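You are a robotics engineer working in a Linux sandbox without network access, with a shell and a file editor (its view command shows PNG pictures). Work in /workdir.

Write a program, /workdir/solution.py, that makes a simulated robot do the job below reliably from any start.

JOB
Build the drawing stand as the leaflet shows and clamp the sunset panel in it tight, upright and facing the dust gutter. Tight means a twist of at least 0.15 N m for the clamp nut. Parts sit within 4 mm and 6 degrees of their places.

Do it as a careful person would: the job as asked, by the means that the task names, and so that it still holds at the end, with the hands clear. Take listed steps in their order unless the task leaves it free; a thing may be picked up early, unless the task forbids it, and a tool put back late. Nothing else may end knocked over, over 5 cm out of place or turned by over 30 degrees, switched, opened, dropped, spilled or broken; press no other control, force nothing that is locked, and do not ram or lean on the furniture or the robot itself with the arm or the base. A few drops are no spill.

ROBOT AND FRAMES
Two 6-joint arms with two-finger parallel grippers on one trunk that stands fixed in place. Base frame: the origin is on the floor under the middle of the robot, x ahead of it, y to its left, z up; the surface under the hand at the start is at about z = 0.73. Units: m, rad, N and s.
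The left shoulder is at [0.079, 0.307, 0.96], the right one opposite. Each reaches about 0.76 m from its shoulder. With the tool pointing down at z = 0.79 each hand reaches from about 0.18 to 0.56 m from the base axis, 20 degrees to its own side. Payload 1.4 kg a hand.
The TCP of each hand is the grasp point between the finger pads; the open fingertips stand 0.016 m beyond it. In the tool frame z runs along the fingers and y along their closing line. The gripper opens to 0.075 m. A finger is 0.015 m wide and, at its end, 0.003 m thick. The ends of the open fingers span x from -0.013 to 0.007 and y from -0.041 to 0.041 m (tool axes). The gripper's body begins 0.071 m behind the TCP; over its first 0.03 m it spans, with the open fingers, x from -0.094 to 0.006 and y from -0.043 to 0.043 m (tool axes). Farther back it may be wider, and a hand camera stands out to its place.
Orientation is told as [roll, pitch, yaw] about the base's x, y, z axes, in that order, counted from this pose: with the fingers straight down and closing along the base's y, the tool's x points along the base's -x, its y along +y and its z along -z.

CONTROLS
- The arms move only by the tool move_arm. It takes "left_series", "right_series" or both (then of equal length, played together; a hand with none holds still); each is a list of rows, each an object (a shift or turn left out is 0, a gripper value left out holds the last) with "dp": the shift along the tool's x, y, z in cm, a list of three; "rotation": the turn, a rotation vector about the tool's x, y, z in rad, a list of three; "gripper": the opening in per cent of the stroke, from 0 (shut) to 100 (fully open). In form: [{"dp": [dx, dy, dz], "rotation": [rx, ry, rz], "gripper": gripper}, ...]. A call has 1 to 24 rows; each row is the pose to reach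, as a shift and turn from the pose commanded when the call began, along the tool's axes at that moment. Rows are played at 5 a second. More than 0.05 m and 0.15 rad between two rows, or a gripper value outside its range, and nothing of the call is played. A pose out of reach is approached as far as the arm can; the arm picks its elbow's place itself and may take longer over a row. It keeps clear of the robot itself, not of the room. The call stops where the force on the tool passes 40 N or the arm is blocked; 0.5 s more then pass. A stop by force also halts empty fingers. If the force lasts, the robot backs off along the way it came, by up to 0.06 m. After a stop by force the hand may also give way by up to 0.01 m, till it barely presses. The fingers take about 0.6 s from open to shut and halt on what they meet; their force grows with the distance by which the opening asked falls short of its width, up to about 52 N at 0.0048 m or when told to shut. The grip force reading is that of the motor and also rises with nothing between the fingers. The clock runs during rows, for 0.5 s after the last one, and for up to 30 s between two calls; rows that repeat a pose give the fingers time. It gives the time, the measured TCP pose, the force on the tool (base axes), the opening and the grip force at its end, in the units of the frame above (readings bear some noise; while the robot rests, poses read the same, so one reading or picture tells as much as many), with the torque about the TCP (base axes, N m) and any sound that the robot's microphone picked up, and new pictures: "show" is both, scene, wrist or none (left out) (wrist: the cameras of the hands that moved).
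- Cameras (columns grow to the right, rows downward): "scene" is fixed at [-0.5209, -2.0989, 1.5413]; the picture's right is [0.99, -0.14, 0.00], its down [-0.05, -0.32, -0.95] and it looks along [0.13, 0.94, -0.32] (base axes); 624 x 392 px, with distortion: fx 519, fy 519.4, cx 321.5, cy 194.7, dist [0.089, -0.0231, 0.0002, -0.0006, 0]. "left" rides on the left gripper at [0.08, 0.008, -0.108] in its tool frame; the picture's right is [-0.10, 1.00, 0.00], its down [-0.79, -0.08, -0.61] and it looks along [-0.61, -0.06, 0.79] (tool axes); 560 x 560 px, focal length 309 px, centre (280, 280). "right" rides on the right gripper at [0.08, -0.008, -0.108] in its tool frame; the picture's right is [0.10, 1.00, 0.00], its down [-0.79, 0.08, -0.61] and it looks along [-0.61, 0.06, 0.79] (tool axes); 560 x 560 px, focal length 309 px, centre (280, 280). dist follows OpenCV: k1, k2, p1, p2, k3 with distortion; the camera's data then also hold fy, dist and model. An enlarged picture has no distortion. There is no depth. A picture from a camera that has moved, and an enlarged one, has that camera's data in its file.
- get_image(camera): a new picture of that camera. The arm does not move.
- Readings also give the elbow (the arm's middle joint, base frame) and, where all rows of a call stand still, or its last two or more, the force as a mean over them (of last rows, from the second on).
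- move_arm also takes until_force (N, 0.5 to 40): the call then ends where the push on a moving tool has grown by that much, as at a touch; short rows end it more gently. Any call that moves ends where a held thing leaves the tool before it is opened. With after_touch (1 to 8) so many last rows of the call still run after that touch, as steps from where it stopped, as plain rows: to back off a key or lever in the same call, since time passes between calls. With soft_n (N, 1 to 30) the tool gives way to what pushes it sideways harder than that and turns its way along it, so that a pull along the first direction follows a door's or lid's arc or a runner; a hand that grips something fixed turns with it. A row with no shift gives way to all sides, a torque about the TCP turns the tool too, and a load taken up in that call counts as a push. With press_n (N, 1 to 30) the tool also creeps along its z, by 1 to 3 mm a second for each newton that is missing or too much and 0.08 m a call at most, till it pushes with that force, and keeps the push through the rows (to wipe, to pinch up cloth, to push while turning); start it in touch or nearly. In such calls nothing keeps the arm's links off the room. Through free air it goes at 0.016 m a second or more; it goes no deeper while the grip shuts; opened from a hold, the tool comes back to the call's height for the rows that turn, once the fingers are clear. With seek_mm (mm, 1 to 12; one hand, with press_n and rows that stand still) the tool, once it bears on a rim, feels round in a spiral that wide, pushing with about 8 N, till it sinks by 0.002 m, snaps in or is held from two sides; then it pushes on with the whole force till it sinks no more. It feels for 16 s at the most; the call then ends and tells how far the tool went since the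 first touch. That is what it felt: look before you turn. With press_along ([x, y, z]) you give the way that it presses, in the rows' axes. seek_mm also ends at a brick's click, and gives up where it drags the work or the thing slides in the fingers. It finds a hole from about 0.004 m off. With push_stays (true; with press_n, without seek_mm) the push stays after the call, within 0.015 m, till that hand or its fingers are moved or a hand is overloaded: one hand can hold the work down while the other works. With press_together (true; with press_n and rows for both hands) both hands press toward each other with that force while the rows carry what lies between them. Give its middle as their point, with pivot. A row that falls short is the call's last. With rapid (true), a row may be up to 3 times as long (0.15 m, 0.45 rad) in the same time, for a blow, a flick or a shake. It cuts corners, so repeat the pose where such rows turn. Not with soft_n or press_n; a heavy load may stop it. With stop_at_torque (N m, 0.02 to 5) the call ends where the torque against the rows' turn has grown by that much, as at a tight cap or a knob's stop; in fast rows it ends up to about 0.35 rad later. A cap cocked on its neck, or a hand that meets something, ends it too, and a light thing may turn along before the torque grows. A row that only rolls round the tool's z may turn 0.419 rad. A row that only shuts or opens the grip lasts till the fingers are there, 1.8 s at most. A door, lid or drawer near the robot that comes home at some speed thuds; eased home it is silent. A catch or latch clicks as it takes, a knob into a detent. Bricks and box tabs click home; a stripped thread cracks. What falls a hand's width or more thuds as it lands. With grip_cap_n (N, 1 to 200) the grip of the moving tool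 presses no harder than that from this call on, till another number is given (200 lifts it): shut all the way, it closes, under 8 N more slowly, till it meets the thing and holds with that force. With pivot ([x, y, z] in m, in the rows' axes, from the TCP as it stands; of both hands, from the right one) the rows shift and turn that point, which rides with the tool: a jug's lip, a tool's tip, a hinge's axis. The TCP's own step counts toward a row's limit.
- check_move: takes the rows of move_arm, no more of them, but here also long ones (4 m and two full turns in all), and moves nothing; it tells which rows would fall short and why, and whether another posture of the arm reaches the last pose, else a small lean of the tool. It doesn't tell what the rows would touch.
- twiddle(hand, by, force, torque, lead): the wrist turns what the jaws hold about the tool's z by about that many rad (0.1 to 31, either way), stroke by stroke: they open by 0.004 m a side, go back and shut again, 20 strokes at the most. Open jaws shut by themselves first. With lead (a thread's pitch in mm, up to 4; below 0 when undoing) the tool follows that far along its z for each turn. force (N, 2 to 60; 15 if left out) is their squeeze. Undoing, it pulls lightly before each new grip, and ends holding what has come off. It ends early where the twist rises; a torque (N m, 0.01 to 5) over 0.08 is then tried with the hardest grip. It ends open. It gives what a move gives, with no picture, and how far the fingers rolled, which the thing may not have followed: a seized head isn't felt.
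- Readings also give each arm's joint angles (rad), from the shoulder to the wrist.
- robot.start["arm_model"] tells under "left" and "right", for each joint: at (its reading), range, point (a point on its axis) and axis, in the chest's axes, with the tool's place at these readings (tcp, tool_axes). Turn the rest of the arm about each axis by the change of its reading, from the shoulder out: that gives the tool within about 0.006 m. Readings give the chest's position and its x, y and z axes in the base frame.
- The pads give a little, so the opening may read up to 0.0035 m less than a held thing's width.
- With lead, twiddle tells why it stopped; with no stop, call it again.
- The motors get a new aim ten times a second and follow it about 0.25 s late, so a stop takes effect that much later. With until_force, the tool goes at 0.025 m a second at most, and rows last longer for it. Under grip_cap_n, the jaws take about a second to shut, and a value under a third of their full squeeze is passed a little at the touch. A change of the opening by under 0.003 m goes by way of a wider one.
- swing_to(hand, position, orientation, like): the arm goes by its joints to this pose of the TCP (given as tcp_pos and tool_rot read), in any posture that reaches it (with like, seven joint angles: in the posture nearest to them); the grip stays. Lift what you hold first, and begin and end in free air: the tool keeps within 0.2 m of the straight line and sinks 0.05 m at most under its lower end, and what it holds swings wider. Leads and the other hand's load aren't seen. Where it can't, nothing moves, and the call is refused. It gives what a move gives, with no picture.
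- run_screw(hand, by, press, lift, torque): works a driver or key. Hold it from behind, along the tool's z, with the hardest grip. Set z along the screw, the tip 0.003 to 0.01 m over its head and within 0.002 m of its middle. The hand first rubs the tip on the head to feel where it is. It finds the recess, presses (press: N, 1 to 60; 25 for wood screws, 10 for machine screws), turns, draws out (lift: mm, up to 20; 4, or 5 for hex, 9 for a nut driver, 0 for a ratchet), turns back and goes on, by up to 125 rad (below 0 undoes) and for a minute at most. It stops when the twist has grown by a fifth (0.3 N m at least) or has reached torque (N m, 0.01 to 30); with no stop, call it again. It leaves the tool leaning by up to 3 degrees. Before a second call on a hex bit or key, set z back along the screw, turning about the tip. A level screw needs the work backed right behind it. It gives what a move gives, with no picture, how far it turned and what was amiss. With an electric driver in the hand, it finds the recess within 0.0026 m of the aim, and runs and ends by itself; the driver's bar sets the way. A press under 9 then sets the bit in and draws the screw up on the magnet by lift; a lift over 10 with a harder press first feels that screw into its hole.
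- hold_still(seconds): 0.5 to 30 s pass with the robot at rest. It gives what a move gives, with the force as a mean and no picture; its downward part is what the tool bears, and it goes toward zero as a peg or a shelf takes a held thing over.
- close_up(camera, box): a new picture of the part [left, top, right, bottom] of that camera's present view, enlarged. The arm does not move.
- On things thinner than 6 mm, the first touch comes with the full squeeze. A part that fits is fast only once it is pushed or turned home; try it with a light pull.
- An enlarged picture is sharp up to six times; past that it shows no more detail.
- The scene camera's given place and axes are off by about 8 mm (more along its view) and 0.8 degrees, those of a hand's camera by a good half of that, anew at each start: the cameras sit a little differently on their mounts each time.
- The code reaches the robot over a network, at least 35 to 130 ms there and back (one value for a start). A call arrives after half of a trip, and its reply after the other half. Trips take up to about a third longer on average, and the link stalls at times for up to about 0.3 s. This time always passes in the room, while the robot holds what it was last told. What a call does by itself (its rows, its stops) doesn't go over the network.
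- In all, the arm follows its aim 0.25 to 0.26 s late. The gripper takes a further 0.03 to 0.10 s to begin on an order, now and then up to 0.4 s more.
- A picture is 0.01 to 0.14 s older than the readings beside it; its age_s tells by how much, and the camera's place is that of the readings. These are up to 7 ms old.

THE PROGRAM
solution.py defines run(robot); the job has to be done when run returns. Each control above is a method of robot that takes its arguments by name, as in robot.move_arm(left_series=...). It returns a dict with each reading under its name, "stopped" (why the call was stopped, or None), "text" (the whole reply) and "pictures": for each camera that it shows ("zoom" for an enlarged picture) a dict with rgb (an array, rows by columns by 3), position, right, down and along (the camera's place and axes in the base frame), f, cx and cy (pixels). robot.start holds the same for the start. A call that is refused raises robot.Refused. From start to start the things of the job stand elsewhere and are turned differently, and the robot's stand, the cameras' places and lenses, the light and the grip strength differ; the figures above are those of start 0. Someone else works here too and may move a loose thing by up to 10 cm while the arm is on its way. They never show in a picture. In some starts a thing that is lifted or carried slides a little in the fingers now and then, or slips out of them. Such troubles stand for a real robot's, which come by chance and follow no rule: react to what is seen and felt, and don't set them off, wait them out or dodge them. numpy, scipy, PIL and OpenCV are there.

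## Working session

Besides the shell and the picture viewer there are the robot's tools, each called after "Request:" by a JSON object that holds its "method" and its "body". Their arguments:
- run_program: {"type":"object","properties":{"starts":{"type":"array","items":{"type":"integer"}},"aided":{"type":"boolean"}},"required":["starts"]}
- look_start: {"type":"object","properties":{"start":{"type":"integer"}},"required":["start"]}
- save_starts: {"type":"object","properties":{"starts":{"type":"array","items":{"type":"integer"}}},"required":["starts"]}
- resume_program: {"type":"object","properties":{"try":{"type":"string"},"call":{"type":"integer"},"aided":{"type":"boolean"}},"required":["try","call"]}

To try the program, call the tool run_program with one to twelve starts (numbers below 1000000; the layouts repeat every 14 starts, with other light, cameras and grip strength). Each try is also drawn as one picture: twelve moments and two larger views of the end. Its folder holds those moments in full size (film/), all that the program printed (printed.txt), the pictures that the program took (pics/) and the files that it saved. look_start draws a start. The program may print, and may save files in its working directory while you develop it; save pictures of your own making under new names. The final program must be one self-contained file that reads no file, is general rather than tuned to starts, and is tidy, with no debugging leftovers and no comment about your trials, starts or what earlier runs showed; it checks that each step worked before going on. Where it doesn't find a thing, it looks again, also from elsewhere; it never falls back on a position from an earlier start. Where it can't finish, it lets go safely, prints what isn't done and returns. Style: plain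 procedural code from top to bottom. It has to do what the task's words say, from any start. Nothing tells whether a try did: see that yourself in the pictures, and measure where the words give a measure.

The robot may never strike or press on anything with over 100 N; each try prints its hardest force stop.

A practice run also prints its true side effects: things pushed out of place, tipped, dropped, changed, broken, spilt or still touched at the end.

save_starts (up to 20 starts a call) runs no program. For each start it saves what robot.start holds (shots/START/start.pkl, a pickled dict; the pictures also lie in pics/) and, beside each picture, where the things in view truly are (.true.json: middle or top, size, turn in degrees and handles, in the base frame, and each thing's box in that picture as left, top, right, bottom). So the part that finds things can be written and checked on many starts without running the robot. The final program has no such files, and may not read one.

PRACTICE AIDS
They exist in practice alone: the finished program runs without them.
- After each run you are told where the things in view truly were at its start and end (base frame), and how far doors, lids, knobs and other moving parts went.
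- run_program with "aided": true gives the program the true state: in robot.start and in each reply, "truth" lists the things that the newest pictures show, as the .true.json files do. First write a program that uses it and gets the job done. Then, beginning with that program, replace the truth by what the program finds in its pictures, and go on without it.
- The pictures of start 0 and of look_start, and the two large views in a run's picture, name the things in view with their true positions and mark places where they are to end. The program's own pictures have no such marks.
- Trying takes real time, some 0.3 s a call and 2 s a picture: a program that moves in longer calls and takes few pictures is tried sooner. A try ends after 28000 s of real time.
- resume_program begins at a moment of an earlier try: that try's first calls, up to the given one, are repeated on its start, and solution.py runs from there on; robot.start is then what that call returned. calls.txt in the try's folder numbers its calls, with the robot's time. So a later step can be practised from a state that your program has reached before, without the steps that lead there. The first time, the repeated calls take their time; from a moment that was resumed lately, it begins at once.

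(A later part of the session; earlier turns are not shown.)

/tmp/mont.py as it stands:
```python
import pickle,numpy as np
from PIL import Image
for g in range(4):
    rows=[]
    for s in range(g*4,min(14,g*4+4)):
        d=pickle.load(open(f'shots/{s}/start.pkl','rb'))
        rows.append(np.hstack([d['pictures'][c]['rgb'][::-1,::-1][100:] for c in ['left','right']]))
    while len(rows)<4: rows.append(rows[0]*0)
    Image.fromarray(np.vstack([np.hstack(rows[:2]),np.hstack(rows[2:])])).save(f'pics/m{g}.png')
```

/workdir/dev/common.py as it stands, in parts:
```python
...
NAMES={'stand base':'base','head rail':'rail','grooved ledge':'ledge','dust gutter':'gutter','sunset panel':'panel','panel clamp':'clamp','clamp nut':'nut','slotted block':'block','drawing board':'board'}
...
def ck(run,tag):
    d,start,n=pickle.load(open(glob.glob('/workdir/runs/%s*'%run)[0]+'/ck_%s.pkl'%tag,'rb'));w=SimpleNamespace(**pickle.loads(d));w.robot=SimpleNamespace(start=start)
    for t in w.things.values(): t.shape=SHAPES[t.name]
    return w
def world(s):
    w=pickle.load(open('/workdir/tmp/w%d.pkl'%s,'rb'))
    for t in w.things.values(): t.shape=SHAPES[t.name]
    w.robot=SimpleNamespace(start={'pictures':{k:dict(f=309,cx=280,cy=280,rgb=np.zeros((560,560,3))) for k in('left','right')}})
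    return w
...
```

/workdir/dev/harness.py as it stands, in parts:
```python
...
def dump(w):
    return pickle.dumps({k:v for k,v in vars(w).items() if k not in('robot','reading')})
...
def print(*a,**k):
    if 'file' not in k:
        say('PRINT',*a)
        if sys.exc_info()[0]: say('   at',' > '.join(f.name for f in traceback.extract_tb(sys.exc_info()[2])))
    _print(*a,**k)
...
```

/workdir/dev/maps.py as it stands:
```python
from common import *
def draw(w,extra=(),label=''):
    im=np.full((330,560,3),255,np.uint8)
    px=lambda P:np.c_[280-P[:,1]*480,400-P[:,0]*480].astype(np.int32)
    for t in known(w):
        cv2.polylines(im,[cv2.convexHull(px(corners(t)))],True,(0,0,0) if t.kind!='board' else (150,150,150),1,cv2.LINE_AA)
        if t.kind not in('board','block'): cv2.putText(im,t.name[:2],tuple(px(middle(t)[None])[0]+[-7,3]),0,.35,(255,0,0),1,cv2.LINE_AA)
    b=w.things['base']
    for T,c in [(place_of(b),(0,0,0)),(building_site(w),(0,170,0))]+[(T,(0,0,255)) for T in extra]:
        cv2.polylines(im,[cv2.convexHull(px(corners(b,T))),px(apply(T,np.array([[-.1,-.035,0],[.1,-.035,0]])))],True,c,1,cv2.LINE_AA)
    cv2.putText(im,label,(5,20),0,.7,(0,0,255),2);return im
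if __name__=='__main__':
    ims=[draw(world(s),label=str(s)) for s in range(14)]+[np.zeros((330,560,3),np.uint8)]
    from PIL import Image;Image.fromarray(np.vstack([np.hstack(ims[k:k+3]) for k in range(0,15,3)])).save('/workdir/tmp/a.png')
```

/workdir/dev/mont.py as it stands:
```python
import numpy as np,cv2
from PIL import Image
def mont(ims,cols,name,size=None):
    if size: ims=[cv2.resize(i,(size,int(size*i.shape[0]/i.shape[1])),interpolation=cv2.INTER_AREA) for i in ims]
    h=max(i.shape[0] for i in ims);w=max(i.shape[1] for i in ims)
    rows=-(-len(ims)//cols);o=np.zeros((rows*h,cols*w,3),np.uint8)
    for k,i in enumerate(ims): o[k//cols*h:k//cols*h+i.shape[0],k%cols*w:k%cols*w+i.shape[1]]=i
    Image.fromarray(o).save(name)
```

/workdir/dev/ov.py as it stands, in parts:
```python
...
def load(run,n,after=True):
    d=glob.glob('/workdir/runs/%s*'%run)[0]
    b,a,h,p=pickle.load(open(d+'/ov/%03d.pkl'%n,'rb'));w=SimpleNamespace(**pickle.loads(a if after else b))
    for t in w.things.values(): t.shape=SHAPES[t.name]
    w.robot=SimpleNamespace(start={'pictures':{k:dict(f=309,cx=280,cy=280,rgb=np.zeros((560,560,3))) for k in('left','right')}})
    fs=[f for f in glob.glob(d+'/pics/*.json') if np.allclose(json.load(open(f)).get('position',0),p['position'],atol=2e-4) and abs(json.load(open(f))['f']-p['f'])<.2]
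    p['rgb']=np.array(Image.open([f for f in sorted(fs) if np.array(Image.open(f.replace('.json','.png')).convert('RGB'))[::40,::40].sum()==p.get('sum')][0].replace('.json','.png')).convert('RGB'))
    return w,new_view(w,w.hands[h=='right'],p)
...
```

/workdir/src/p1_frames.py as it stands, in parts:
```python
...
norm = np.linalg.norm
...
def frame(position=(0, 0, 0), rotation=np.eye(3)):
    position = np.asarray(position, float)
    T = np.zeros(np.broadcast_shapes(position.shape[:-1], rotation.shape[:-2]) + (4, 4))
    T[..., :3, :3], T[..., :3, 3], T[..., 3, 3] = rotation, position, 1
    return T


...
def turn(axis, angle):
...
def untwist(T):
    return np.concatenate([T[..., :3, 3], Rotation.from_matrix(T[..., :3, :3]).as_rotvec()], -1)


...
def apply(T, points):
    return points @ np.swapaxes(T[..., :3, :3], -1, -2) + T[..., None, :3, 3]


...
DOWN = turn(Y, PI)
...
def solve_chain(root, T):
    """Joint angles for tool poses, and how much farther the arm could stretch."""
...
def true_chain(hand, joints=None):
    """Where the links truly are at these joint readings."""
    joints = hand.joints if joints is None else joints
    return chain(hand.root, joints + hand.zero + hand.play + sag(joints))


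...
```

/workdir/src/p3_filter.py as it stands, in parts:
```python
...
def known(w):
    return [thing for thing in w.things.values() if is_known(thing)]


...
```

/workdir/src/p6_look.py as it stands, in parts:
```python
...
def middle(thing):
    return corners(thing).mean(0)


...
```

```bash
cd /workdir; cat src/q1_*.py src/q2_*.py; cat dev/harness.py dev/e1.py dev/ed.py dev/common.py
```

```text
# ---------------------------------------------------------------- tightening the nut

NUT_HOME = shift(z=0.032)
THREAD_LEAD = 0.001 / (2 * PI)
ROLL = 1.6
TIGHT = 0.33


def nut_height(w):
    return (w.things["nut"].pose - NUT_HOME)[2, 3]


def nut_grips(hand, foot, rolls):
    """Tool poses that pinch the nut from above and follow it down its thread as they roll."""
    outward = math.atan2(*(foot - hand.shoulder[:3, 3])[1::-1])
    return frame(foot) @ shift(z=0.0195 - THREAD_LEAD * (ROLL - rolls)) @ turn(Z, outward + rolls) @ DOWN @ shift(-0.001)


def twist_felt(w, hand):
    """The twist on the nut by the lesser of two signs: how far the wrist's roll lags its aim, and the torque reading."""
    lag = (aimed_joints(hand) - hand.joints)[5]
    return min(9.7 * (lag - 0.006), w.reading[hand.name + "_moment"][2] + 0.05)


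def turn_nut(w, hand, foot):
    """Turn the pinched nut through one stroke, in shorter steps as it comes home. Gives the twist at the end."""
    roll, felt, near = ROLL, 0.0, nut_height(w) < 0.0016
    while roll > -ROLL and felt < TIGHT:
        step = min(0.12 if felt > 0.14 else 0.32 if near else 0.8, roll + ROLL + 0.001)
        rolls = np.linspace(roll, roll - step, 7)[1:]
        stopped = play(w, [(hand, bearing(hand, nut_grips(hand, foot, rolls), np.zeros(3), np.array([0, 0, -1])))])
        roll, felt = roll - step, twist_felt(w, hand)
        if stopped:
            break
    say('stroke', '%.2f %.2f h %.1f' % (roll, felt, nut_height(w) * 1e3))
    if felt > 0.14:
        ease = (aimed_joints(hand) - hand.joints)[5] + 0.06 * felt
        play(w, [(hand, aimed_joints(hand) - np.outer([0.5, 1], ease * np.eye(6)[5]))])
    return felt


def tighten(w):
    """Screw the nut down, stroke by stroke, until it is home and takes about twice the twist that the job asks."""
    nut, rail, rolls = w.things["nut"], w.things["rail"], np.linspace(-ROLL, ROLL, 9)
    hand = max(w.hands, key=lambda hand: joints_for(hand, nut_grips(hand, place_of(nut)[:3, 3], rolls))[1].min())
    park(w, other_hand(w, hand))
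    travel(w, hand, postures_for(hand, shift(z=0.018) @ nut_grips(hand, place_of(nut)[:3, 3], rolls[-1])), 0.04)
    for _ in range(24):
        add_doubt(w, nut, [0.0001, 0.0001, 0.0005, 0.001, 0.001, 0.001])
        add_doubt(w, w.things["base"], 0.3 * np.array(NUDGED))
        look(w, hand, nut, w.things["clamp"])
        if nut.trust < 0:
            raise Failed("the nut is not on its stud")
        foot = place_of(nut)[:3, 3]
        glide(w, hand, nut_grips(hand, foot, rolls[-1]), 0.008, True)
        set_grip(w, hand, 0)
        gripped = abs(hand.width - 0.0255) < 0.003
        felt = turn_nut(w, hand, foot) if gripped else 0.0
        set_grip(w, hand, 0.04)
        if felt >= TIGHT or not gripped:
            break
        nut.pose = shift(z=-np.clip(nut_height(w), 0, 2 * ROLL * THREAD_LEAD)) @ nut.pose
        back = postures_for(hand, nut_grips(hand, foot, rolls))
        go_through(w, hand, back[back[:, 5] < hand.joints[5]], 0.045)
    glide(w, hand, shift(z=0.018) @ tool_pose(hand), 0.01)
    if felt < TIGHT or nut_height(w) > 0.0025:
        raise Failed("the nut does not come home tight")
    w.nut_twist = felt


# ---------------------------------------------------------------- the job

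MOST_TROUBLES = 10


def loose_parts(w):
    """The parts that are not in their seats, in the leaflet's order."""
    parts = [w.things[name] for name in JOINTS]
    return [part for part in parts if part.carrier is not parent_of(w, part)]


def next_move(w):
    """Do the next thing that the job needs. Tells whether there was one."""
    loose = loose_parts(w)
    if any(thing.carrier is None and thing.trust <= 0 for thing in w.things.values()):
        survey(w)
    elif len(loose) == len(JOINTS) and not on_site(w):
        place_base(w)
    elif loose:
        add_part(w, loose[0])
    elif w.nut_twist < TIGHT:
        tighten(w)
    else:
        return False
    return True


def recover(w):
    """After a trouble: lay down what can be laid down, and see where everything is now."""
    for hand in w.hands:
        thing = held_by(w, hand)
        if thing and thing.kind != "panel":
            put_aside(w, thing)
    survey(w)


def run(robot):
    w, troubles, shaken = new_world(robot), 0, False
    while troubles < MOST_TROUBLES:
        try:
            if shaken:
                recover(w)
            shaken = False
            if not next_move(w):
                break
        except (Failed, robot.Refused, np.linalg.LinAlgError) as trouble:
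            print("Trouble:", trouble)
            troubles, shaken = troubles + 1, True
    for hand in w.hands:
        try:
            park(w, hand)
        except (Failed, robot.Refused) as trouble:
            print("Trouble:", trouble)
    undone = [f"the {part.name} is not in its place" for part in loose_parts(w)] + ["the nut is not tight"] * int(w.nut_twist < TIGHT)
    print("Not done: " + "; ".join(undone) if undone else f"The stand is built; the nut took {w.nut_twist:.2f} N m.")

# ======== DEV HARNESS
import pickle,time,os,traceback,sys
from PIL import Image
cv2.setNumThreads(1)
np.set_printoptions(precision=1,suppress=True,linewidth=200)
DEV=SimpleNamespace(n=0,log=None,truth={},t0=time.time(),w=None)
def say(*a):
    if DEV.log is None: DEV.log=open('dev.txt','w')
    print('%d'%DEV.n,*a,file=DEV.log,flush=True)
class Proxy:
    def __init__(s,robot): s.r=robot;s.start=robot.start;s.Refused=robot.Refused
    def __getattr__(s,name):
        def call(**k):
            DEV.n+=1
            r=getattr(s.r,name)(**k)
            for t in r.get('truth') or []: DEV.truth[t['name']]=t
            if name in('move_arm','twiddle','hold_still'):
                hs=[h for h in('left','right') if h+'_series' in k or k.get('hand')==h]
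                extra=[l for l in r['text'].split('\n') if not l.startswith(('left_','right_','chest','time_s','left joints','right joints'))]
                say(' mv',*['%s%d p%s F%s M%s w%.1f g%.0f'%(h[0],len(k.get(h+'_series',[])),np.array(r[h+'_tcp_pos'])*1e3,np.array(r[h+'_force']),r[h+'_moment'],r[h+'_grip_width']*1e3,r[h+'_gripper_force']) for h in hs],{a:b for a,b in k.items() if 'series' not in a} or '',r['stopped'] or '',' | '.join(extra)[:300])
            return r
        return call
def overlay(w,view,z=2):
    im=cv2.resize(view.picture['rgb'],None,fx=z,fy=z,interpolation=cv2.INTER_CUBIC)
    for t in known(w):
        T=as_seen(w,view.hand,t)[0];P,A=visible_edges(view,t.shape,T,sight_blockers(w,view.hand,t))
        for a in project(view,apply(T,P)): cv2.circle(im,tuple((((a+.5)*z-.5)*16).astype(int)),16,(0,0,255) if t.carrier is None else (0,255,0),-1,cv2.LINE_AA,4)
    return im
def dump(w):
    return pickle.dumps({k:v for k,v in vars(w).items() if k not in('robot','reading')})
_follow=follow_things
def follow_things(w,view,*a,**k):
    before=dump(w)
    fits=_follow(w,view,*a,**k)
    say('LOOK',view.hand.name[0],'f%.0f'%view.f,*['%s%s %d,%d/%.0f/%d'%('' if f.good else '!',n.replace(' ',''),100*f.share,100*f.support,f.surprise,f.count) for n,f in fits.items()])
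    os.makedirs('ov',exist_ok=True)
    pickle.dump((before,dump(w),view.hand.name,{**{k:v for k,v in view.picture.items() if k!='rgb'},'sum':view.picture['rgb'][::40,::40].sum()}),open('ov/%03d.pkl'%DEV.n,'wb'))
    return fits
def checkpoint(w,tag):
    pickle.dump((dump(w),w.robot.start,DEV.n),open('ck_%s.pkl'%tag.replace(' ',''),'wb'));say('CHECKPOINT',tag,'real %.0fs'%(time.time()-DEV.t0))
def restore(robot,path):
    d,start,DEV.n=pickle.load(open(path,'rb'));w=SimpleNamespace(**pickle.loads(d));w.reading=robot.start;w.robot=Proxy(robot);w.robot.start=start
    for t in w.things.values(): t.shape=SHAPES[t.name]
    return w
def off(w,t): return untwist(inv(place_of(parent_of(w,t))@seat_of(w,t))@place_of(t))*1e3
def start_no(): return int(__import__('re').search(r'start(\d+)',os.getcwd()).group(1))
_print=print
def print(*a,**k):
    if 'file' not in k:
        say('PRINT',*a)
        if sys.exc_info()[0]: say('   at',' > '.join(f.name for f in traceback.extract_tb(sys.exc_info()[2])))
    _print(*a,**k)
_next=next_move
def next_move(w):
    checkpoint(w,'%d'%DEV.n);say('STEP',[p.name for p in loose_parts(w)][:1],*['%s %.1f'%(t.name,t.trust) for t in w.things.values() if t.trust<.3]);return _next(w)
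_find=find
def find(w,t,v,least):
    r=_find(w,t,v,least);say('FIND',t.name,'least %.2f'%least,r and '%.2f'%r,is_known(t) and (place_of(t)[:3,3]*1e3,round(math.degrees(heading(place_of(t))))));return r
_take=take
def take(w,t,m):
    g=GRIPS[t.kind];say('TAKE',t.name,m.hand.name,untwist(g.tools[m.grip]@DOWN)*1e3,'skew %.2f'%norm(untwist(inv(place_of(t)@g.tools[m.grip])@m.tool)[3:]),'cost %.1f'%m.cost,m.final or m.goal[:3,3]*1e3)
    _take(w,t,m);say('in hand',untwist(t.pose@g.tools[m.grip])*1e3)
_carry=carry_base
def carry_base(w,c):
    say('CARRY',c.way[0,:3,3]*1e3,c.way[-1,:3,3]*1e3,'cost %.1f'%c.cost);_carry(w,c);say('carried',untwist(inv(c.way[-1])@w.things['base'].pose)*1e3)
def resume_from(robot,path):
    global new_world
    w=restore(robot,path);new_world=lambda r:w
    return w
real_run=run
def run(robot):
    try: experiment(robot)
    except Exception: say(traceback.format_exc());_print(traceback.format_exc()[-600:])
    say('END real %.0fs'%(time.time()-DEV.t0))
def experiment(robot): real_run(Proxy(robot))
def sub(path,*pairs):
    path='/workdir/'+(path if '/' in path else __import__('glob').glob('src/'+path+'*',root_dir='/workdir')[0]);s=open(path).read()
    for a,b in zip(pairs[::2],pairs[1::2]):
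        assert s.count(a)==1,(s.count(a),a);s=s.replace(a,b)
    open(path,'w').write(s)
def fn(path,name,new):
    import re
    path='/workdir/'+(path if '/' in path else __import__('glob').glob('src/'+path+'*',root_dir='/workdir')[0]);s=open(path).read()
    m=re.search(r'^def %s\(.*?(?=\n\n\n|\Z)'%name,s,re.S|re.M);assert m,name
    open(path,'w').write(s[:m.start()]+new.strip('\n')+s[m.end()+(0 if new.strip() else 3):])
import glob,pickle,sys,time,json,copy
import numpy as np
np.set_printoptions(precision=2,suppress=True,linewidth=170)
for f in sorted(glob.glob('/workdir/src/[pq][0-9]*.py')): exec(compile(open(f).read(),f,'exec'))
from mont import mont
def true_pose(t):
    n=t['name'];c=np.array(t['centre']);yaw=np.radians(t['yaw'])
    if n=='stand post': return frame(c)@turn(Z,yaw)@turn(X,PI/2)
    T=frame(c)@turn(Z,yaw)@shift(z=-t['size'][2]/2)
    if n=='drawing board': T=T@shift(y=-.245);T[2,3]=.73
    return T
NAMES={'stand base':'base','head rail':'rail','grooved ledge':'ledge','dust gutter':'gutter','sunset panel':'panel','panel clamp':'clamp','clamp nut':'nut','slotted block':'block','drawing board':'board'}
def truth_poses(truth):
    out={};k=1
    for t in truth:
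        if t['name']=='stand post': out['post %d'%k]=true_pose(t);k+=1
        elif t['name'] in NAMES: out[NAMES[t['name']]]=true_pose(t)
    P=out['panel'].copy()
    P[2,3]=.739;out.setdefault('block',P@shift(y=-.002));P=P.copy();P[2,3]=.73;out.setdefault('board',P@shift(-.2,.023-.245))
    return out
def survey(s):
    return pickle.load(open(glob.glob('/workdir/runs/01[01]_start%d/log.pkl'%s)[0],'rb'))
def overlay(w,view,z=2,things=None,box=None):
    im=cv2.resize(view.picture['rgb'],None,fx=z,fy=z,interpolation=cv2.INTER_CUBIC)
    for t in things or known(w):
        T=as_seen(w,view.hand,t)[0];P,A=visible_edges(view,t.shape,T,sight_blockers(w,view.hand,t))
        for a in project(view,apply(T,P)): cv2.circle(im,tuple((((a+.5)*z-.5)*16).astype(int)),14,(0,0,255),-1,cv2.LINE_AA,4)
    if box is not None: im=im[max(0,box[1]*z):box[3]*z,max(0,box[0]*z):box[2]*z]
    return im
def ck(run,tag):
    d,start,n=pickle.load(open(glob.glob('/workdir/runs/%s*'%run)[0]+'/ck_%s.pkl'%tag,'rb'));w=SimpleNamespace(**pickle.loads(d));w.robot=SimpleNamespace(start=start)
    for t in w.things.values(): t.shape=SHAPES[t.name]
    return w
def world(s):
    w=pickle.load(open('/workdir/tmp/w%d.pkl'%s,'rb'))
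    for t in w.things.values(): t.shape=SHAPES[t.name]
    w.robot=SimpleNamespace(start={'pictures':{k:dict(f=309,cx=280,cy=280,rgb=np.zeros((560,560,3))) for k in('left','right')}})
    return w
def built(w,upto):
    T=w.things;T['base'].pose=building_site(w)
    for n in JOINTS:
        if n==upto: break
        T[n].carrier=parent_of(w,T[n]);T[n].pose=JOINTS[n].seat
    return w
```

```bash
cd /workdir/dev; cat t_panel.py; cat t_carry.py; OMP_NUM_THREADS=1 timeout 500 python t_panel.py 2>&1 | cut -c1-260
```

```text
from common import *
def show(w,tag):
    p=w.things['panel'];T=place_of(p);fit=JOINTS['panel'];goal=place_of(w.things['ledge'])@fit.seat
    print(tag,'panel',T[:2,3]*1e3,'%.0f'%np.degrees(heading(T)),'base',w.things['base'].pose[:2,3]*1e3,end=' ')
    for h in w.hands:
        ways=ways_to_take(w,h,p,T,slice(None),PANEL_SKEWS);c=cost_to_put(w,h,p,goal,slice(None),.033)
        print(h.name[0],np.isfinite(ways.costs).sum(),np.isfinite(c).sum(),np.isfinite(c+ways.costs).sum(),end=' ')
    try: m=plan_move(w,p,goal,fit.entry+.018)
    except Failed as e: print(e);return
    g=GRIPS['panel'].tools[m.grip]
    print(m.hand.name,'cost %.1f'%m.cost,'skew %.2f'%norm(untwist(inv(T@g)@m.tool)[3:]),untwist(g@DOWN)[[0,2,4]])
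    q=drawn_into_reach(m.hand,T,g);t=true_chain(m.hand,q)[6]
    for U in(m.tool,t,backed_off(t,.05)): print('     ',joints_for(m.hand,U)[0],'%.3f'%solve_chain(m.hand.root,U)[1],end='')
    print()
if __name__=='__main__':
    show(ck('031_start16',485),16);show(ck('031_start22',438),22);show(ck('031_start17',407),17)
    for s in range(14): show(built(world(s),'panel'),s)
from common import *
from maps import draw
ims=[]
for s in map(int,sys.argv[1:]):
    w=world(s);base=w.things['base'];site=building_site(w);ex=[]
    for t in known(w):
        if t.kind in GRIPS and outline_gap(base, site[None], place_of(t), t.shape.bounds) < 0.012:
            m=plan_move(w,t);t.pose=m.goal;print(s,'move',t.name,m.hand.name,m.goal[:3,3],'%.1f'%m.cost)
    B=base.pose
    while not on_site(w):
        t0=time.time()
        try: c=plan_base_move(w)
        except Failed as e: print(s,e);break
        print(s,'cost %.1f'%c.cost,'h %.3f'%c.way[1,2,3],c.way[-1,:3,3],'%.0f'%np.degrees(heading(c.way[-1])),[(p,round(float(y[-1]-y[0]),1),float(t)) for p,y,t in c.holds],'%.0fs'%(time.time()-t0),flush=True);base.pose=c.way[-1];ex.append(base.pose)
    base.pose=B
16 panel [ 592.63 -128.94] -90 base [301.56 -96.03] l 33 1 0 r 177 33 27 right cost 0.6 skew 0.15 [0.09 0.06 1.05]
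      [-0.17  1.34 -0.74  0.92  1.02  1.53] 0.024      [-0.17  1.37 -0.78  1.06  1.02  1.4 ] 0.020      [-0.22  1.35 -0.93  1.29  1.    1.31] 0.011
22 panel [655.98 -76.83] -91 base [ 320.19 -100.  ] l 30 2 0 r 47 0 0 no hand can bring the panel from where it is to the stand
17 panel [ 649.65 -135.11] -91 base [ 322.04 -101.5 ] l 28 10 2 r 72 0 0 left cost 1.5 skew 0.25 [-0.09  0.07 -1.31]
      [-0.33  1.39 -0.89 -0.09 -0.94  0.35] 0.012      [-0.33  1.4  -0.93  0.05 -1.05  0.47] 0.010      [-0.28  1.24 -0.79  0.11 -1.1   0.53] 0.019
0 panel [ 653.6  -222.95] -90 base [ 325. -100.] l 8 9 0 r 84 46 24 right cost 2.4 skew 0.50 [0.09 0.06 0.96]
      [-0.29  1.45 -0.94  0.81  0.97  1.94] 0.009      [-0.31  1.4  -0.86  1.07  1.    1.6 ] 0.014      [-0.36  1.38 -1.    1.29  0.99  1.52] 0.007
1 panel [ 609.02 -176.43] -90 base [ 315.71 -100.  ] l 28 9 2 r 160 45 39 left cost 1.1 skew 0.15 [-0.09  0.07 -1.31]
      [-0.4   1.39 -0.87 -0.02 -1.01  0.32] 0.012      [-0.4   1.44 -0.99  0.12 -1.09  0.41] 0.007      [-0.35  1.26 -0.81  0.17 -1.13  0.46] 0.016
2 panel [ 610.68 -136.95] -90 base [ 316.56 -100.  ] l 32 9 2 r 177 45 39 right cost 0.6 skew 0.15 [0.09 0.06 0.87]
      [-0.14  1.28 -0.75  0.95  0.84  1.57] 0.022      [-0.14  1.28 -0.76  1.02  0.84  1.47] 0.022      [-0.18  1.25 -0.87  1.22  0.84  1.41] 0.014
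3 panel [ 657.22 -124.68] -91 base [ 325. -100.] l 28 9 2 r 88 46 25 right cost 1.8 skew 0.30 [0.09 0.06 1.13]
      [-0.13  1.51 -1.    0.72  1.11  2.01] 0.007      [-0.14  1.45 -0.88  0.85  1.13  1.8 ] 0.013      [-0.19  1.4  -0.97  1.08  1.14  1.69] 0.008
4 panel [ 605.79 -181.75] -88 base [ 308.24 -100.  ] l 36 7 2 r 168 44 39 left cost 0.8 skew 0.00 [-0.09  0.07 -1.31]
      [-0.42  1.37 -0.86 -0.04 -1.07  0.46] 0.014      [-0.42  1.37 -0.86 -0.04 -1.07  0.46] 0.014      [-0.37  1.21 -0.71  0.02 -1.11  0.51] 0.025
5 panel [ 606.79 -275.87] -90 base [ 315.33 -100.  ] l 20 7 2 r 283 45 35 right cost 1.9 skew 0.45 [0.09 0.06 0.96]
      [-0.42  1.33 -0.78  0.97  0.99  1.6 ] 0.019      [-0.45  1.31 -0.72  1.18  0.97  1.3 ] 0.023      [-0.49  1.28 -0.85  1.4   0.96  1.23] 0.014
6 panel [ 572.91 -291.22] -93 base [ 288.95 -100.  ] l 26 7 2 r 255 46 40 right cost 1.2 skew 0.30 [0.09 0.06 0.87]
      [-0.45  1.28 -0.74  1.13  0.82  1.46] 0.023      [-0.46  1.3  -0.76  1.29  0.79  1.26] 0.022      [-0.5   1.29 -0.92  1.5   0.78  1.21] 0.011
7 panel [ 607.17 -176.8 ] -90 base [ 313.66 -100.  ] l 32 9 2 r 174 45 40 left cost 1.0 skew 0.15 [-0.09  0.07 -1.31]
      [-0.42  1.39 -0.89 -0.03 -0.96  0.32] 0.012      [-0.42  1.44 -1.01  0.11 -1.05  0.41] 0.006      [-0.37  1.26 -0.82  0.14 -1.09  0.46] 0.016
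8 panel [667.21 -72.85] -91 base [ 325. -100.] l 28 9 2 r 52 46 1 left cost 1.4 skew 0.25 [-0.09  0.07 -1.31]
      [-0.24  1.33 -0.78 -0.08 -1.05  0.47] 0.020      [-0.23  1.47 -1.12  0.32 -1.19  0.69] 0.003      [-0.18  1.35 -1.05  0.46 -1.22  0.79] 0.005
9 panel [ 653.05 -136.56] -92 base [ 325. -100.] l 27 9 2 r 133 45 37 right cost 1.2 skew 0.30 [0.09 0.06 0.87]
      [-0.13  1.33 -0.82  0.8   0.85  1.87] 0.017      [-0.13  1.33 -0.83  0.95  0.87  1.68] 0.016      [-0.17  1.28 -0.91  1.13  0.87  1.62] 0.012
10 panel [ 656.11 -124.35] -90 base [ 325. -100.] l 28 9 2 r 48 45 0 left cost 1.5 skew 0.30 [-0.09  0.07 -1.31]
      [-0.32  1.37 -0.83 -0.15 -0.94  0.31] 0.016      [-0.31  1.45 -1.03  0.11 -1.11  0.48] 0.006      [-0.26  1.28 -0.87  0.17 -1.15  0.54] 0.014
11 panel [ 609.28 -227.91] -90 base [ 315.4 -100. ] l 28 5 2 r 171 46 40 right cost 1.6 skew 0.40 [0.09 0.06 0.87]
      [-0.3   1.26 -0.67  0.89  0.84  1.75] 0.027      [-0.31  1.36 -0.88  1.24  0.83  1.44] 0.013      [-0.35  1.36 -1.06  1.47  0.82  1.38] 0.005
12 panel [ 654.56 -223.65] -90 base [ 325. -100.] l 13 9 1 r 121 45 31 right cost 1.9 skew 0.45 [0.09 0.07 1.13]
      [-0.3   1.41 -0.81  0.65  1.12  1.86] 0.018      [-0.32  1.44 -0.9   1.08  1.14  1.44] 0.013      [-0.37  1.47 -1.13  1.4   1.13  1.32] 0.003
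13 panel [ 674.05 -140.79] -89 base [ 325. -100.] l 28 7 2 r 96 45 28 right cost 2.0 skew 0.35 [0.09 0.07 1.22]
      [-0.16  1.5  -1.01  0.61  1.17  1.99] 0.006      [-0.16  1.37 -0.73  0.68  1.2   1.77] 0.022      [-0.22  1.32 -0.83  0.95  1.21  1.63] 0.016
```

```bash
cd /workdir; ls runs | tail -20; ls runs/031_start17 | head; ls runs/031_start17/*.png
```

```text
024_start0
024_start11
024_start4
025_start0
026_start4
027_start0
028_start0
029_start0
030_start0
031_start15
031_start16
031_start17
031_start22
032_start0
032_start11
032_start18
032_start4
033_start16
034_start16
035_start16
calls.txt
ck_0.pkl
ck_114.pkl
ck_146.pkl
ck_191.pkl
ck_26.pkl
ck_270.pkl
ck_308.pkl
ck_377.pkl
ck_407.pkl
runs/031_start17/film.png
```

View /workdir/runs/031_start17/film.png

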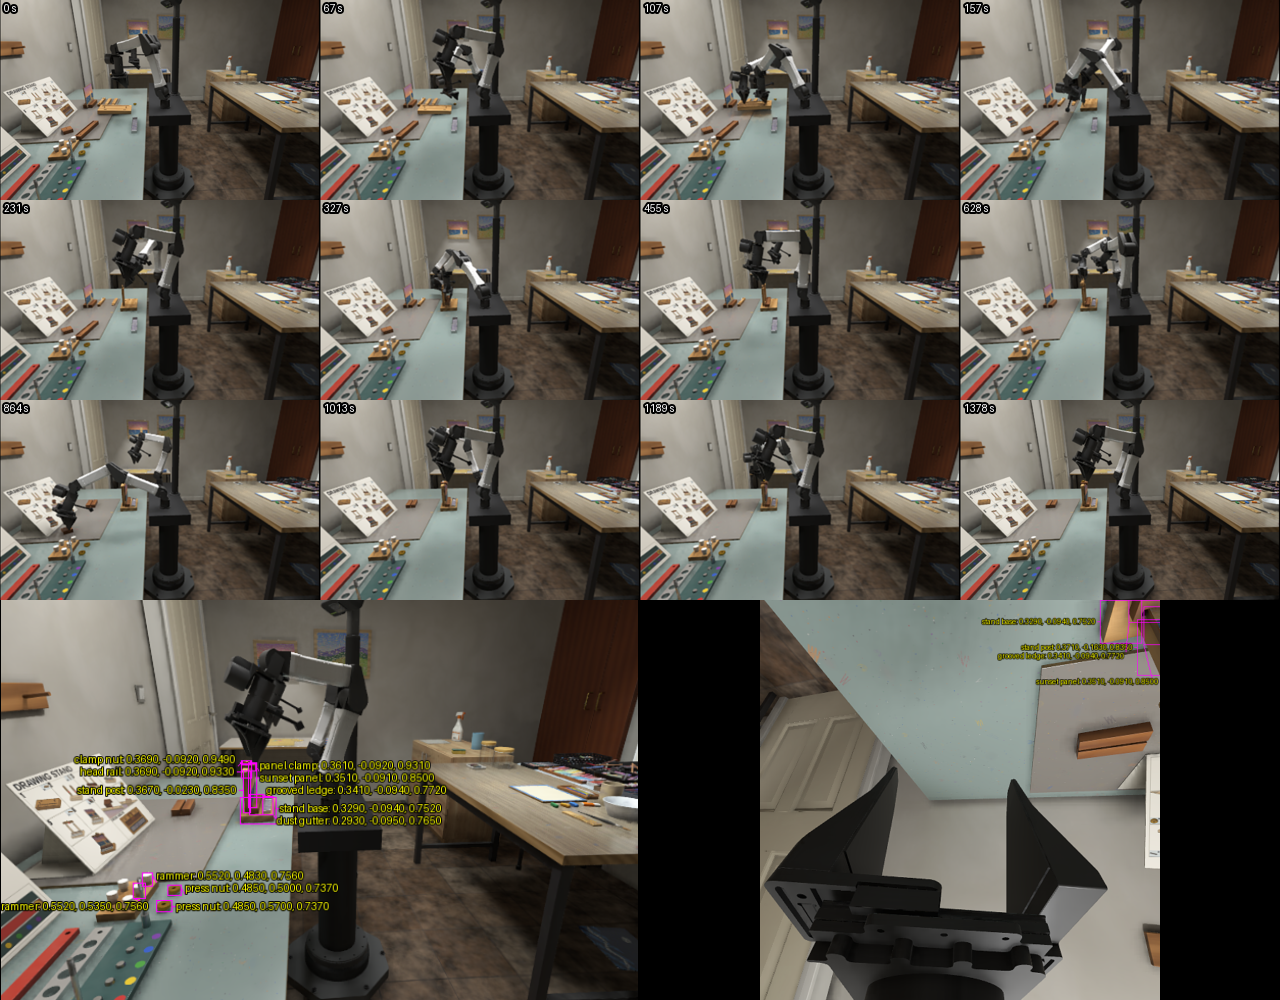

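```bash
cd /workdir/dev; ls; ls ../shots | tr '\n' ' '; ls ../shots/0 ../shots/0/pics; cat t_find.py | head -40; tail -c 1500 ../runs/031_start17/printed.txt; ls ../runs/031_start17 ../runs/010_start0
```

```text
c1.py
c2.py
c3.py
c4.py
c5.py
c6.py
common.py
crop.py
e1.py
e2.py
e3.py
ed.py
harness.py
kin.py
lg.py
lib0.py
maps.py
models0.py
mont.py
ov.py
pm.py
st.py
t1.py
t_carry.py
t_col.py
t_col2.py
t_find.py
t_gamma.py
t_panel.py
t_plan.py
t_rel.py
t_see.py
t_sv.py
t_sv2.py
t_track.py
t_w.py
vis0.py
x.py
0 1 10 11 12 13 2 3 4 5 6 7 8 9 ../shots/0:
pics
start.pkl

../shots/0/pics:
000_left.json
000_left.png
000_left.true.json
000_right.json
000_right.png
000_right.true.json
000_scene.json
000_scene.png
000_scene.true.json
from common import *
cv2.setNumThreads(1)
def views_of(s):
    start,log=survey(s);w=new_world(SimpleNamespace(start=start));V=[]
    for h,r,p in log:
        hand=w.hands[h=='right']
        for k in w.hands: note_joints(w,k,solve_chain(k.shoulder,read_pose(r,k.name) if k is not hand else picture_pose(p)@inv(hand.given_mount))[0])
        V.append(new_view(w,hand,p))
        if sum(v.hand is hand for v in V)==1: follow_fingers(w,V[-1])
    return w,V
def err(w0,t,T):
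    return min(pose_distance(t,T,place_of(u)) for u in w0.things.values() if u.kind==t.kind)*1e3
if __name__=='__main__':
  for s in map(int,sys.argv[1:]):
    w,V=views_of(s);w0=world(s);print('start',s)
    for n in ['base','board','ledge','post 1','post 2','rail','panel','block','clamp','gutter','nut']:
        t0=time.time();t=w.things[n];ok=find(w,t,V)
        good=max([x.weight for x in w.tried if err(w0,t,x.pose)<28],default=0);bad=max([x.weight for x in w.tried if err(w0,t,x.pose)>=45],default=0)
        if good>1.0 and good>1.25*bad and err(w0,t,t.pose)<28: continue
        print('  %-6s'%n,'%4.0f'%err(w0,t,t.pose) if ok else 'NONE','%.1fs'%(time.time()-t0),*['(%.1f %.0f>%.0f)'%(x.weight,err(w0,t,x.guess),err(w0,t,x.pose)) for x in w.tried],flush=True)
    ims=[]
    for v in V: recall(w,v.postures);ims.append(overlay(w,v))
    mont(ims,4,'/workdir/tmp/g%d.png'%s,480)
Trouble: the pictures do not show the rail over its seat
tion.py", line 2026, in run
    try: experiment(robot)
         ~~~~~~~~~~^^^^^^^
  File "solution.py", line 2029, in experiment
    def experiment(robot): real_run(Proxy(robot))
                           ~~~~~~~~^^^^^^^^^^^^^^
  File "solution.py", line 1952, in run
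    undone = [f"the {part.name} is not in its place" for part in loose_parts(w)] + ["the nut is not tight"] * (w.nut_twist < TIGHT)
                                                                                   ~~~~~~~~~~~~~~~~~~~~~~~~~^~~~~~~~~~~~~~~~~~~~~~~
TypeError: can't multiply sequence by non-int of type 'numpy.bool'

../runs/010_start0:
calls.txt
film
film.png
log.pkl
pics
printed.txt
solution.py

../runs/031_start17:
calls.txt
ck_0.pkl
ck_114.pkl
ck_146.pkl
ck_191.pkl
ck_26.pkl
ck_270.pkl
ck_308.pkl
ck_377.pkl
ck_407.pkl
ck_41.pkl
ck_465.pkl
ck_481.pkl
ck_535.pkl
ck_562.pkl
ck_58.pkl
ck_598.pkl
ck_742.pkl
dev.txt
film
film.png
ov
pics
printed.txt
solution.py
```

Request:
{"method": "save_starts", "body": {"starts": [15,16,17,18,22]}}

```text
shots/15: start.pkl, pics/000_scene.true.json, pics/000_right.true.json, pics/000_left.true.json
shots/16: start.pkl, pics/000_scene.true.json, pics/000_right.true.json, pics/000_left.true.json
shots/17: start.pkl, pics/000_scene.true.json, pics/000_right.true.json, pics/000_left.true.json
shots/18: start.pkl, pics/000_scene.true.json, pics/000_right.true.json, pics/000_left.true.json
shots/22: start.pkl, pics/000_scene.true.json, pics/000_right.true.json, pics/000_left.true.json
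```

```bash
cd /workdir/dev; cat t_w.py; cat > t_abs.py <<'E'
from common import *
def truth(s):
    out={}
    for f in glob.glob('/workdir/shots/%d/pics/*.true.json'%s):
        d=json.load(open(f))
        for t in (d if isinstance(d,list) else d['things']): out[t['name'],tuple(t.get('centre',()))]=t
    return list(out.values())
def to_truth(w,s):
    A,B=[],[]
    for t in truth(s):
        if t['name'] in NAMES and NAMES[t['name']] not in('board','panel','base','rail') or t['name']=='stand post':
            c=np.array(t['centre']);ms=[middle(u) for u in known(w) if u.kind==NAMES.get(t['name'],'post')];m=min(ms,key=lambda m:norm(m-c))
            if norm(m-c)<.04: A.append(m);B.append(c)
    A,B=np.array(A),np.array(B);a,b=A-A.mean(0),B-B.mean(0)
    th=math.atan2((a[:,0]*b[:,1]-a[:,1]*b[:,0]).sum(),(a[:,:2]*b[:,:2]).sum())
    T=frame(B.mean(0))@turn(Z,th)@frame(-A.mean(0));return T,norm(apply(T,A)-B,axis=1).mean()
if __name__=='__main__':
  W=[(s,world(s)) for s in range(14)]
  for r,s in(('031_start15',15),('031_start16',16),('031_start17',17),('031_start22',22),('032_start18',18),('032_start4',4),('032_start0',0),('032_start11',11)):
    tags=sorted(int(f.split('ck_')[1][:-4]) for f in glob.glob('/workdir/runs/%s/ck_[0-9]*.pkl'%r));W.append((s,ck(r,tags[1])))
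  rows=[]
  for s,w in W:
    T,res=to_truth(w,s);print(s,untwist(T)[[0,1,2,5]]*1e3,'%.1f'%(res*1e3),end='  ')
    for h in w.hands:
        E=[]
        for P in [(.3,.2,.8),(.4,.1,.8),(.3,.4,.97)]:
            R=frame(np.array(P)*[1,h.side,1])@DOWN;q=solve_chain(h.shoulder,R)[0];E.append(np.round(((T@true_chain(h,q)[6])[:3,3]-R[:3,3])*1e3))
        print(*E,end=' | ');rows.append((h,T))
    print()
  pickle.dump(rows,open('../tmp/abs.pkl','wb'))
E
OMP_NUM_THREADS=1 python t_abs.py
```

```text
from common import *
np.set_printoptions(precision=1,suppress=True,linewidth=220)
d=glob.glob('/workdir/runs/%s*'%sys.argv[1])[0]
for f in sorted(glob.glob(d+'/ov/*.pkl')):
    n=int(f[-7:-4])
    if not int(sys.argv[2])<=n<=int(sys.argv[3]): continue
    b,a,h,p=pickle.load(open(f,'rb'));w=SimpleNamespace(**pickle.loads(a))
    print(n,h[0],*['%s %s %s'%(k,place_of(w.things[k])[:3,3]*1e3,place_of(w.things[k])[:2,2]*1e3) for k in sys.argv[4:]],untwist(inv(w.hands[0].shoulder)@w.hands[0].root)*1e3)
0 [ 0.02 -0.24  0.3   0.01] 1.2  [ 1. -0.  1.] [-0. -1. -1.] [0. 4. 2.] | [-0. -1.  2.] [-1. -1.  0.] [-0. -2.  3.] | 
1 [-0.61  0.91  0.27 -2.51] 1.2  [ 5. -3.  2.] [ 2. -5.  1.] [1. 6. 4.] | [-0.  3.  1.] [-2.  4. -1.] [-1. -5.  3.] | 
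2 [-0.38 -1.03  0.49  0.99] 1.1  [ 1. -0.  0.] [-0. -2. -1.] [-1.  6.  0.] | [-1. -9.  5.] [  0. -13.   2.] [2. 7. 3.] | 
3 [ 0.11  0.47 -0.06 -1.32] 1.8  [3. 2. 4.] [2. 4. 2.] [ 3. -1.  4.] | [ 2. -1.  3.] [ 0. -0.  1.] [ 2. -4.  3.] | 
4 [ 0.49  0.03  0.44 -1.16] 1.1  [2. 5. 1.] [ 2.  6. -1.] [ 0. -1.  1.] | [ 0. -2.  3.] [-1. -1.  0.] [-1. -2.  5.] | 
5 [-0.54 -0.92 -0.17  1.69] 1.1  [0. 4. 2.] [1. 7. 0.] [ 1. -2.  2.] | [ 2. -2.  2.] [ 0. -1. -1.] [-0. -1.  3.] | 
6 [ 0.67  1.33  0.28 -3.26] 2.7  [3. 7. 4.] [ 3. 10.  2.] [ 1. -4.  5.] | [-3. -3.  5.] [-2. -6.  2.] [1. 2. 3.] | 
7 [ 1.31  0.95  0.43 -2.02] 1.7  [1. 1. 3.] [-0.  0.  0.] [1. 6. 4.] | [ 1. -4.  4.] [ 0. -4.  1.] [1. 2. 5.] | 
8 [-0.29  0.03  0.06  0.16] 1.0  [1. 3. 2.] [1. 5. 0.] [-0. -2.  1.] | [ 1. -1.  2.] [-0. -1.  0.] [ 0. -2.  3.] | 
9 [-0.12 -0.08 -0.35  0.64] 1.1  [-0. -2.  0.] [-1. -3. -1.] [0. 5. 0.] | [ 1. -4.  2.] [ 1. -6. -1.] [2. 2. 2.] | 
10 [-0.31 -0.68 -0.45  0.34] 0.8  [1. 2. 0.] [ 0.  2. -2.] [-1. -0.  2.] | [-1.  6.  1.] [-3.  7. -3.] [-2. -6.  3.] | 
11 [-0.69 -0.89 -0.45  2.19] 1.5  [0. 8. 2.] [-1.  9. -0.] [4. 1. 0.] | [ 0. -0.  3.] [-1. -1.  0.] [ 1. -1.  3.] | 
12 [-0.65 -1.47  1.1   3.79] 1.5  [-3.  2.  2.] [-2.  3.  0.] [-1.  2.  1.] | [-1. -4.  3.] [-0. -7.  1.] [0. 5. 2.] | 
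13 [ 0.02 -1.64 -0.35  2.16] 1.0  [1. 6. 2.] [2. 7. 1.] [ 1. -3.  2.] | [ 2. -4.  3.] [ 1. -7.  1.] [1. 3. 4.] | 
15 [-6.52 -4.69  0.33 -0.99] 1.2  [-0. -2.  2.] [-1. -4.  1.] [-4.  6.  3.] | [-2.  3.  3.] [-3.  5.  1.] [-1. -5.  3.] | 
16 [17.41 -2.45  0.69 -4.2 ] 2.2  [ 0. -1.  4.] [ 0. -3.  2.] [-2.  4.  4.] | [ -1. -10.   7.] [  1. -14.   5.] [1. 7. 5.] | 
17 [5.15 5.22 0.81 7.99] 1.5  [1. 3. 4.] [1. 5. 3.] [ 0. -2.  4.] | [-0. -0.  4.] [-1.  0.  3.] [-1. -3.  5.] | 
22 [ 8.43 -2.84  0.72  6.93] 2.1  [-3.  3.  5.] [-1.  5.  4.] [-3. -3.  4.] | [ 1. -2.  4.] [ 1. -2.  2.] [ 1. -3.  4.] | 
18 [ 5.1  -1.84  0.53 -1.47] 1.2  [-0.  4.  4.] [1. 5. 2.] [-1. -3.  4.] | [ 0. -1.  4.] [ 0. -1.  2.] [-2. -2.  5.] | 
4 [2.33 2.2  0.28 6.51] 0.9  [2. 4. 2.] [3. 5. 1.] [-0. -3.  3.] | [-0.  0.  3.] [-1.  1.  1.] [-2. -1.  4.] | 
0 [-9.11 -1.47  2.07  4.19] 1.4  [-0.  0.  3.] [-0. -0.  1.] [-1.  4.  4.] | [-1.  0.  4.] [-1.  0.  2.] [-1. -1.  3.] | 
11 [11.49 -0.31  0.39 -6.11] 1.5  [1. 6. 3.] [2. 7. 1.] [ 1. -1.  3.] | [1. 1. 3.] [ 1. -0.  2.] [2. 0. 3.] | 
```

```bash
cd /workdir/dev; cat > x.py <<'E'
from common import *
rows=pickle.load(open('../tmp/abs.pkl','rb'))
res=[]
for P in itertools.product((.2,.25,.3,.35,.4,.45),(.22,.26,.3,.34),(.76,.8,.85,.9,.97)):
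    E=[]
    for h,T in rows:
        R=frame(np.array(P)*[1,h.side,1])@DOWN;q=solve_chain(h.shoulder,R)[0];E.append(((T@true_chain(h,q)[6])[:3,3]-R[:3,3])*1e3)
    E=np.array(E);res.append((norm(E.std(0)),P,E.mean(0),E.std(0),E[28:].mean(0),E[28:].std(0)))
for r in sorted(res,key=lambda r:r[0])[:8]: print(r)
E
OMP_NUM_THREADS=1 python x.py
```

```text
(np.float64(1.9344402123717823), (0.4, 0.3, 0.97), array([0.26, 0.32, 2.35]), array([0.87, 1.19, 1.26]), array([-0.05,  0.16,  3.27]), array([0.84, 1.24, 0.81]))
(np.float64(1.9768441029038408), (0.45, 0.3, 0.97), array([0.29, 0.3 , 1.7 ]), array([0.82, 1.19, 1.35]), array([0.19, 0.18, 2.84]), array([0.8 , 1.31, 0.82]))
(np.float64(2.0049267596441567), (0.35, 0.3, 0.97), array([0.24, 0.35, 2.88]), array([0.93, 1.27, 1.24]), array([-0.17,  0.15,  3.59]), array([0.87, 1.23, 0.86]))
(np.float64(2.0372931869300173), (0.4, 0.3, 0.9), array([-0.04,  0.32,  2.33]), array([1.06, 1.19, 1.27]), array([-0.48,  0.19,  3.28]), array([0.99, 1.31, 0.83]))
(np.float64(2.0427168102059334), (0.45, 0.3, 0.9), array([-0.12,  0.3 ,  1.68]), array([0.96, 1.2 , 1.34]), array([-0.37,  0.21,  2.81]), array([0.94, 1.38, 0.81]))
(np.float64(2.112337983435548), (0.35, 0.3, 0.9), array([0.04, 0.35, 2.86]), array([1.14, 1.26, 1.25]), array([-0.51,  0.18,  3.64]), array([1.03, 1.29, 0.88]))
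(np.float64(2.1397976668497396), (0.45, 0.34, 0.97), array([0.23, 0.26, 1.68]), array([0.92, 1.36, 1.38]), array([0.03, 0.07, 2.9 ]), array([0.89, 1.53, 0.76]))
(np.float64(2.1529816495494205), (0.3, 0.3, 0.97), array([0.23, 0.37, 3.28]), array([0.96, 1.43, 1.29]), array([-0.23,  0.13,  3.8 ]), array([0.89, 1.28, 0.93]))
```

```bash
cd /workdir; cat dev/e3.py; cut -c1-220 runs/035_start16/dev.txt | grep -v " mv" | head -70
```

```text
def from_look(robot,run,n):
    start=pickle.load(open('../%s/ck_0.pkl'%run,'rb'))[1]
    w=SimpleNamespace(**pickle.loads(pickle.load(open('../%s/ov/%03d.pkl'%(run,n),'rb'))[1]));w.robot=Proxy(robot);w.robot.start=start
    return w
def chk(w,h,qs):
    rows=[{"dp": (100 * x[:3]).tolist(), "rotation": x[3:].tolist()} for x in untwist(inv(h.aim)@chain(h.shoulder,np.array(qs))[6])]
    return w.robot.check_move(**{h.name+'_series':rows})['text']
def experiment(robot):
    np.set_printoptions(precision=3)
    w=from_look(robot,'031_start16',492);L,R=w.hands;p=w.things['panel']
    take_reading(w,robot.start);R.aim=read_pose(robot.start,'right');DEV.n=495
    def go(q):
        q=np.array(q);s=play(w,[(R,evenly(R,[q],.012)+[q])]);say('aim',q,'lag',q-R.joints,w.reading['right_force'],w.reading['right_moment'],bool(s))
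    set_grip(w,R,.04)
    for q in ([-.22,1.3,-.8,1.1,1,1.3],[-.22,1.25,-.85,1.2,1,1.3],[-.22,1.25,-.85,1.3,1,1.3],[-.22,1.25,-.85,1.4,1,1.3],[-.22,1.25,-.85,1.2,1,1.3],
      [-.35,1.25,-.85,1.2,1,1.3],[-.35,1.25,-.85,1.4,1,1.3],[-.35,.8,-.85,1.2,1,1.3],[-.35,.8,-.85,1.4,1,1.3],[-.35,.8,-.5,1.4,1,1.3],[-.35,.8,-.85,1.4,.5,1.3],[-.35,.8,-.85,1.4,1,.5],[-.35,.8,-.85,1.4,0,0],
      [-.35,.8,-1.,1.4,0,0],[-.35,.8,-1.1,1.4,0,0],[-.35,.8,-1.1,.7,0,0],[-.35,.8,-1.2,.7,0,0]): go(q)
497 aim [-0.22  1.3  -0.8   1.1   1.    1.3 ] lag [-0.001 -0.008  0.011 -0.013 -0.001  0.005] [-0.5, -0.3, -0.8] [0.01, -0.02, -0.02] False
498 aim [-0.22  1.25 -0.85  1.2   1.    1.3 ] lag [-0.002 -0.018  0.022 -0.018 -0.001  0.006] [-0.6, 0.1, -1.6] [0.07, -0.05, -0.01] False
499 aim [-0.22  1.25 -0.85  1.3   1.    1.3 ] lag [-0.002 -0.005  0.011  0.005  0.002 -0.   ] [5.0, -0.9, 0.0] [-0.02, -0.03, -0.03] False
500 aim [-0.22  1.25 -0.85  1.4   1.    1.3 ] lag [-0.002  0.005 -0.014  0.091  0.003 -0.001] [4.9, -0.3, -2.9] [-0.07, -0.4, -0.04] False
501 aim [-0.22  1.25 -0.85  1.2   1.    1.3 ] lag [-0.004  0.007 -0.019  0.006  0.003  0.002] [-0.2, -0.3, -0.4] [0.01, -0.01, -0.01] False
502 aim [-0.35  1.25 -0.85  1.2   1.    1.3 ] lag [-0.002 -0.    -0.001 -0.007  0.007  0.006] [2.2, -0.9, 0.2] [0.0, 0.02, 0.0] False
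503 aim [-0.35  1.25 -0.85  1.4   1.    1.3 ] lag [-0.001  0.001  0.     0.079  0.008 -0.002] [2.0, 0.2, -0.8] [-0.15, -0.28, 0.03] False
504 aim [-0.35  0.8  -0.85  1.2   1.    1.3 ] lag [-0.005 -0.006  0.012 -0.013  0.002  0.001] [-2.8, 2.4, -2.2] [-0.01, -0.04, 0.0] False
505 aim [-0.35  0.8  -0.85  1.4   1.    1.3 ] lag [-0.004 -0.001 -0.004  0.027  0.003 -0.003] [4.4, -1.8, 1.3] [-0.06, -0.11, 0.01] False
506 aim [-0.35  0.8  -0.5   1.4   1.    1.3 ] lag [-0.003  0.003 -0.007  0.003  0.007 -0.006] [4.9, -2.6, 0.4] [0.06, 0.03, 0.0] False
507 aim [-0.35  0.8  -0.85  1.4   0.5   1.3 ] lag [-0.004  0.002 -0.004  0.039 -0.006 -0.002] [-6.1, 2.3, -2.5] [-0.07, -0.18, 0.04] False
509 aim [-0.35  0.8  -0.85  1.4   1.    0.5 ] lag [-0.004 -0.002  0.005  0.024  0.012 -0.007] [-2.2, 2.3, -1.6] [-0.1, -0.11, 0.02] False
511 aim [-0.35  0.8  -0.85  1.4   0.    0.  ] lag [-0.004 -0.005  0.003  0.043 -0.002 -0.006] [3.7, -1.1, 0.8] [-0.05, -0.23, -0.05] False
512 aim [-0.35  0.8  -1.    1.4   0.    0.  ] lag [-0.004  0.001  0.     0.094  0.002 -0.004] [-2.7, 1.5, -3.7] [-0.15, -0.4, 0.01] False
513 aim [-0.35  0.8  -1.1   1.4   0.    0.  ] lag [-0.007 -0.008 -0.005  0.146  0.006 -0.005] [-26.1, 8.9, -22.0] [-0.22, -0.72, -0.01] False
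514 aim [-0.35  0.8  -1.1   0.7   0.    0.  ] lag [-0.005  0.003 -0.043  0.15   0.002  0.002] [5.1, -1.8, 1.9] [0.02, 0.05, -0.01] False
515 aim [-0.35  0.8  -1.2   0.7   0.    0.  ] lag [-0.007  0.058 -0.157  0.206  0.003  0.002] [4.5, -1.2, 1.5] [0.01, 0.04, 0.0] False
515 END real 29s
```

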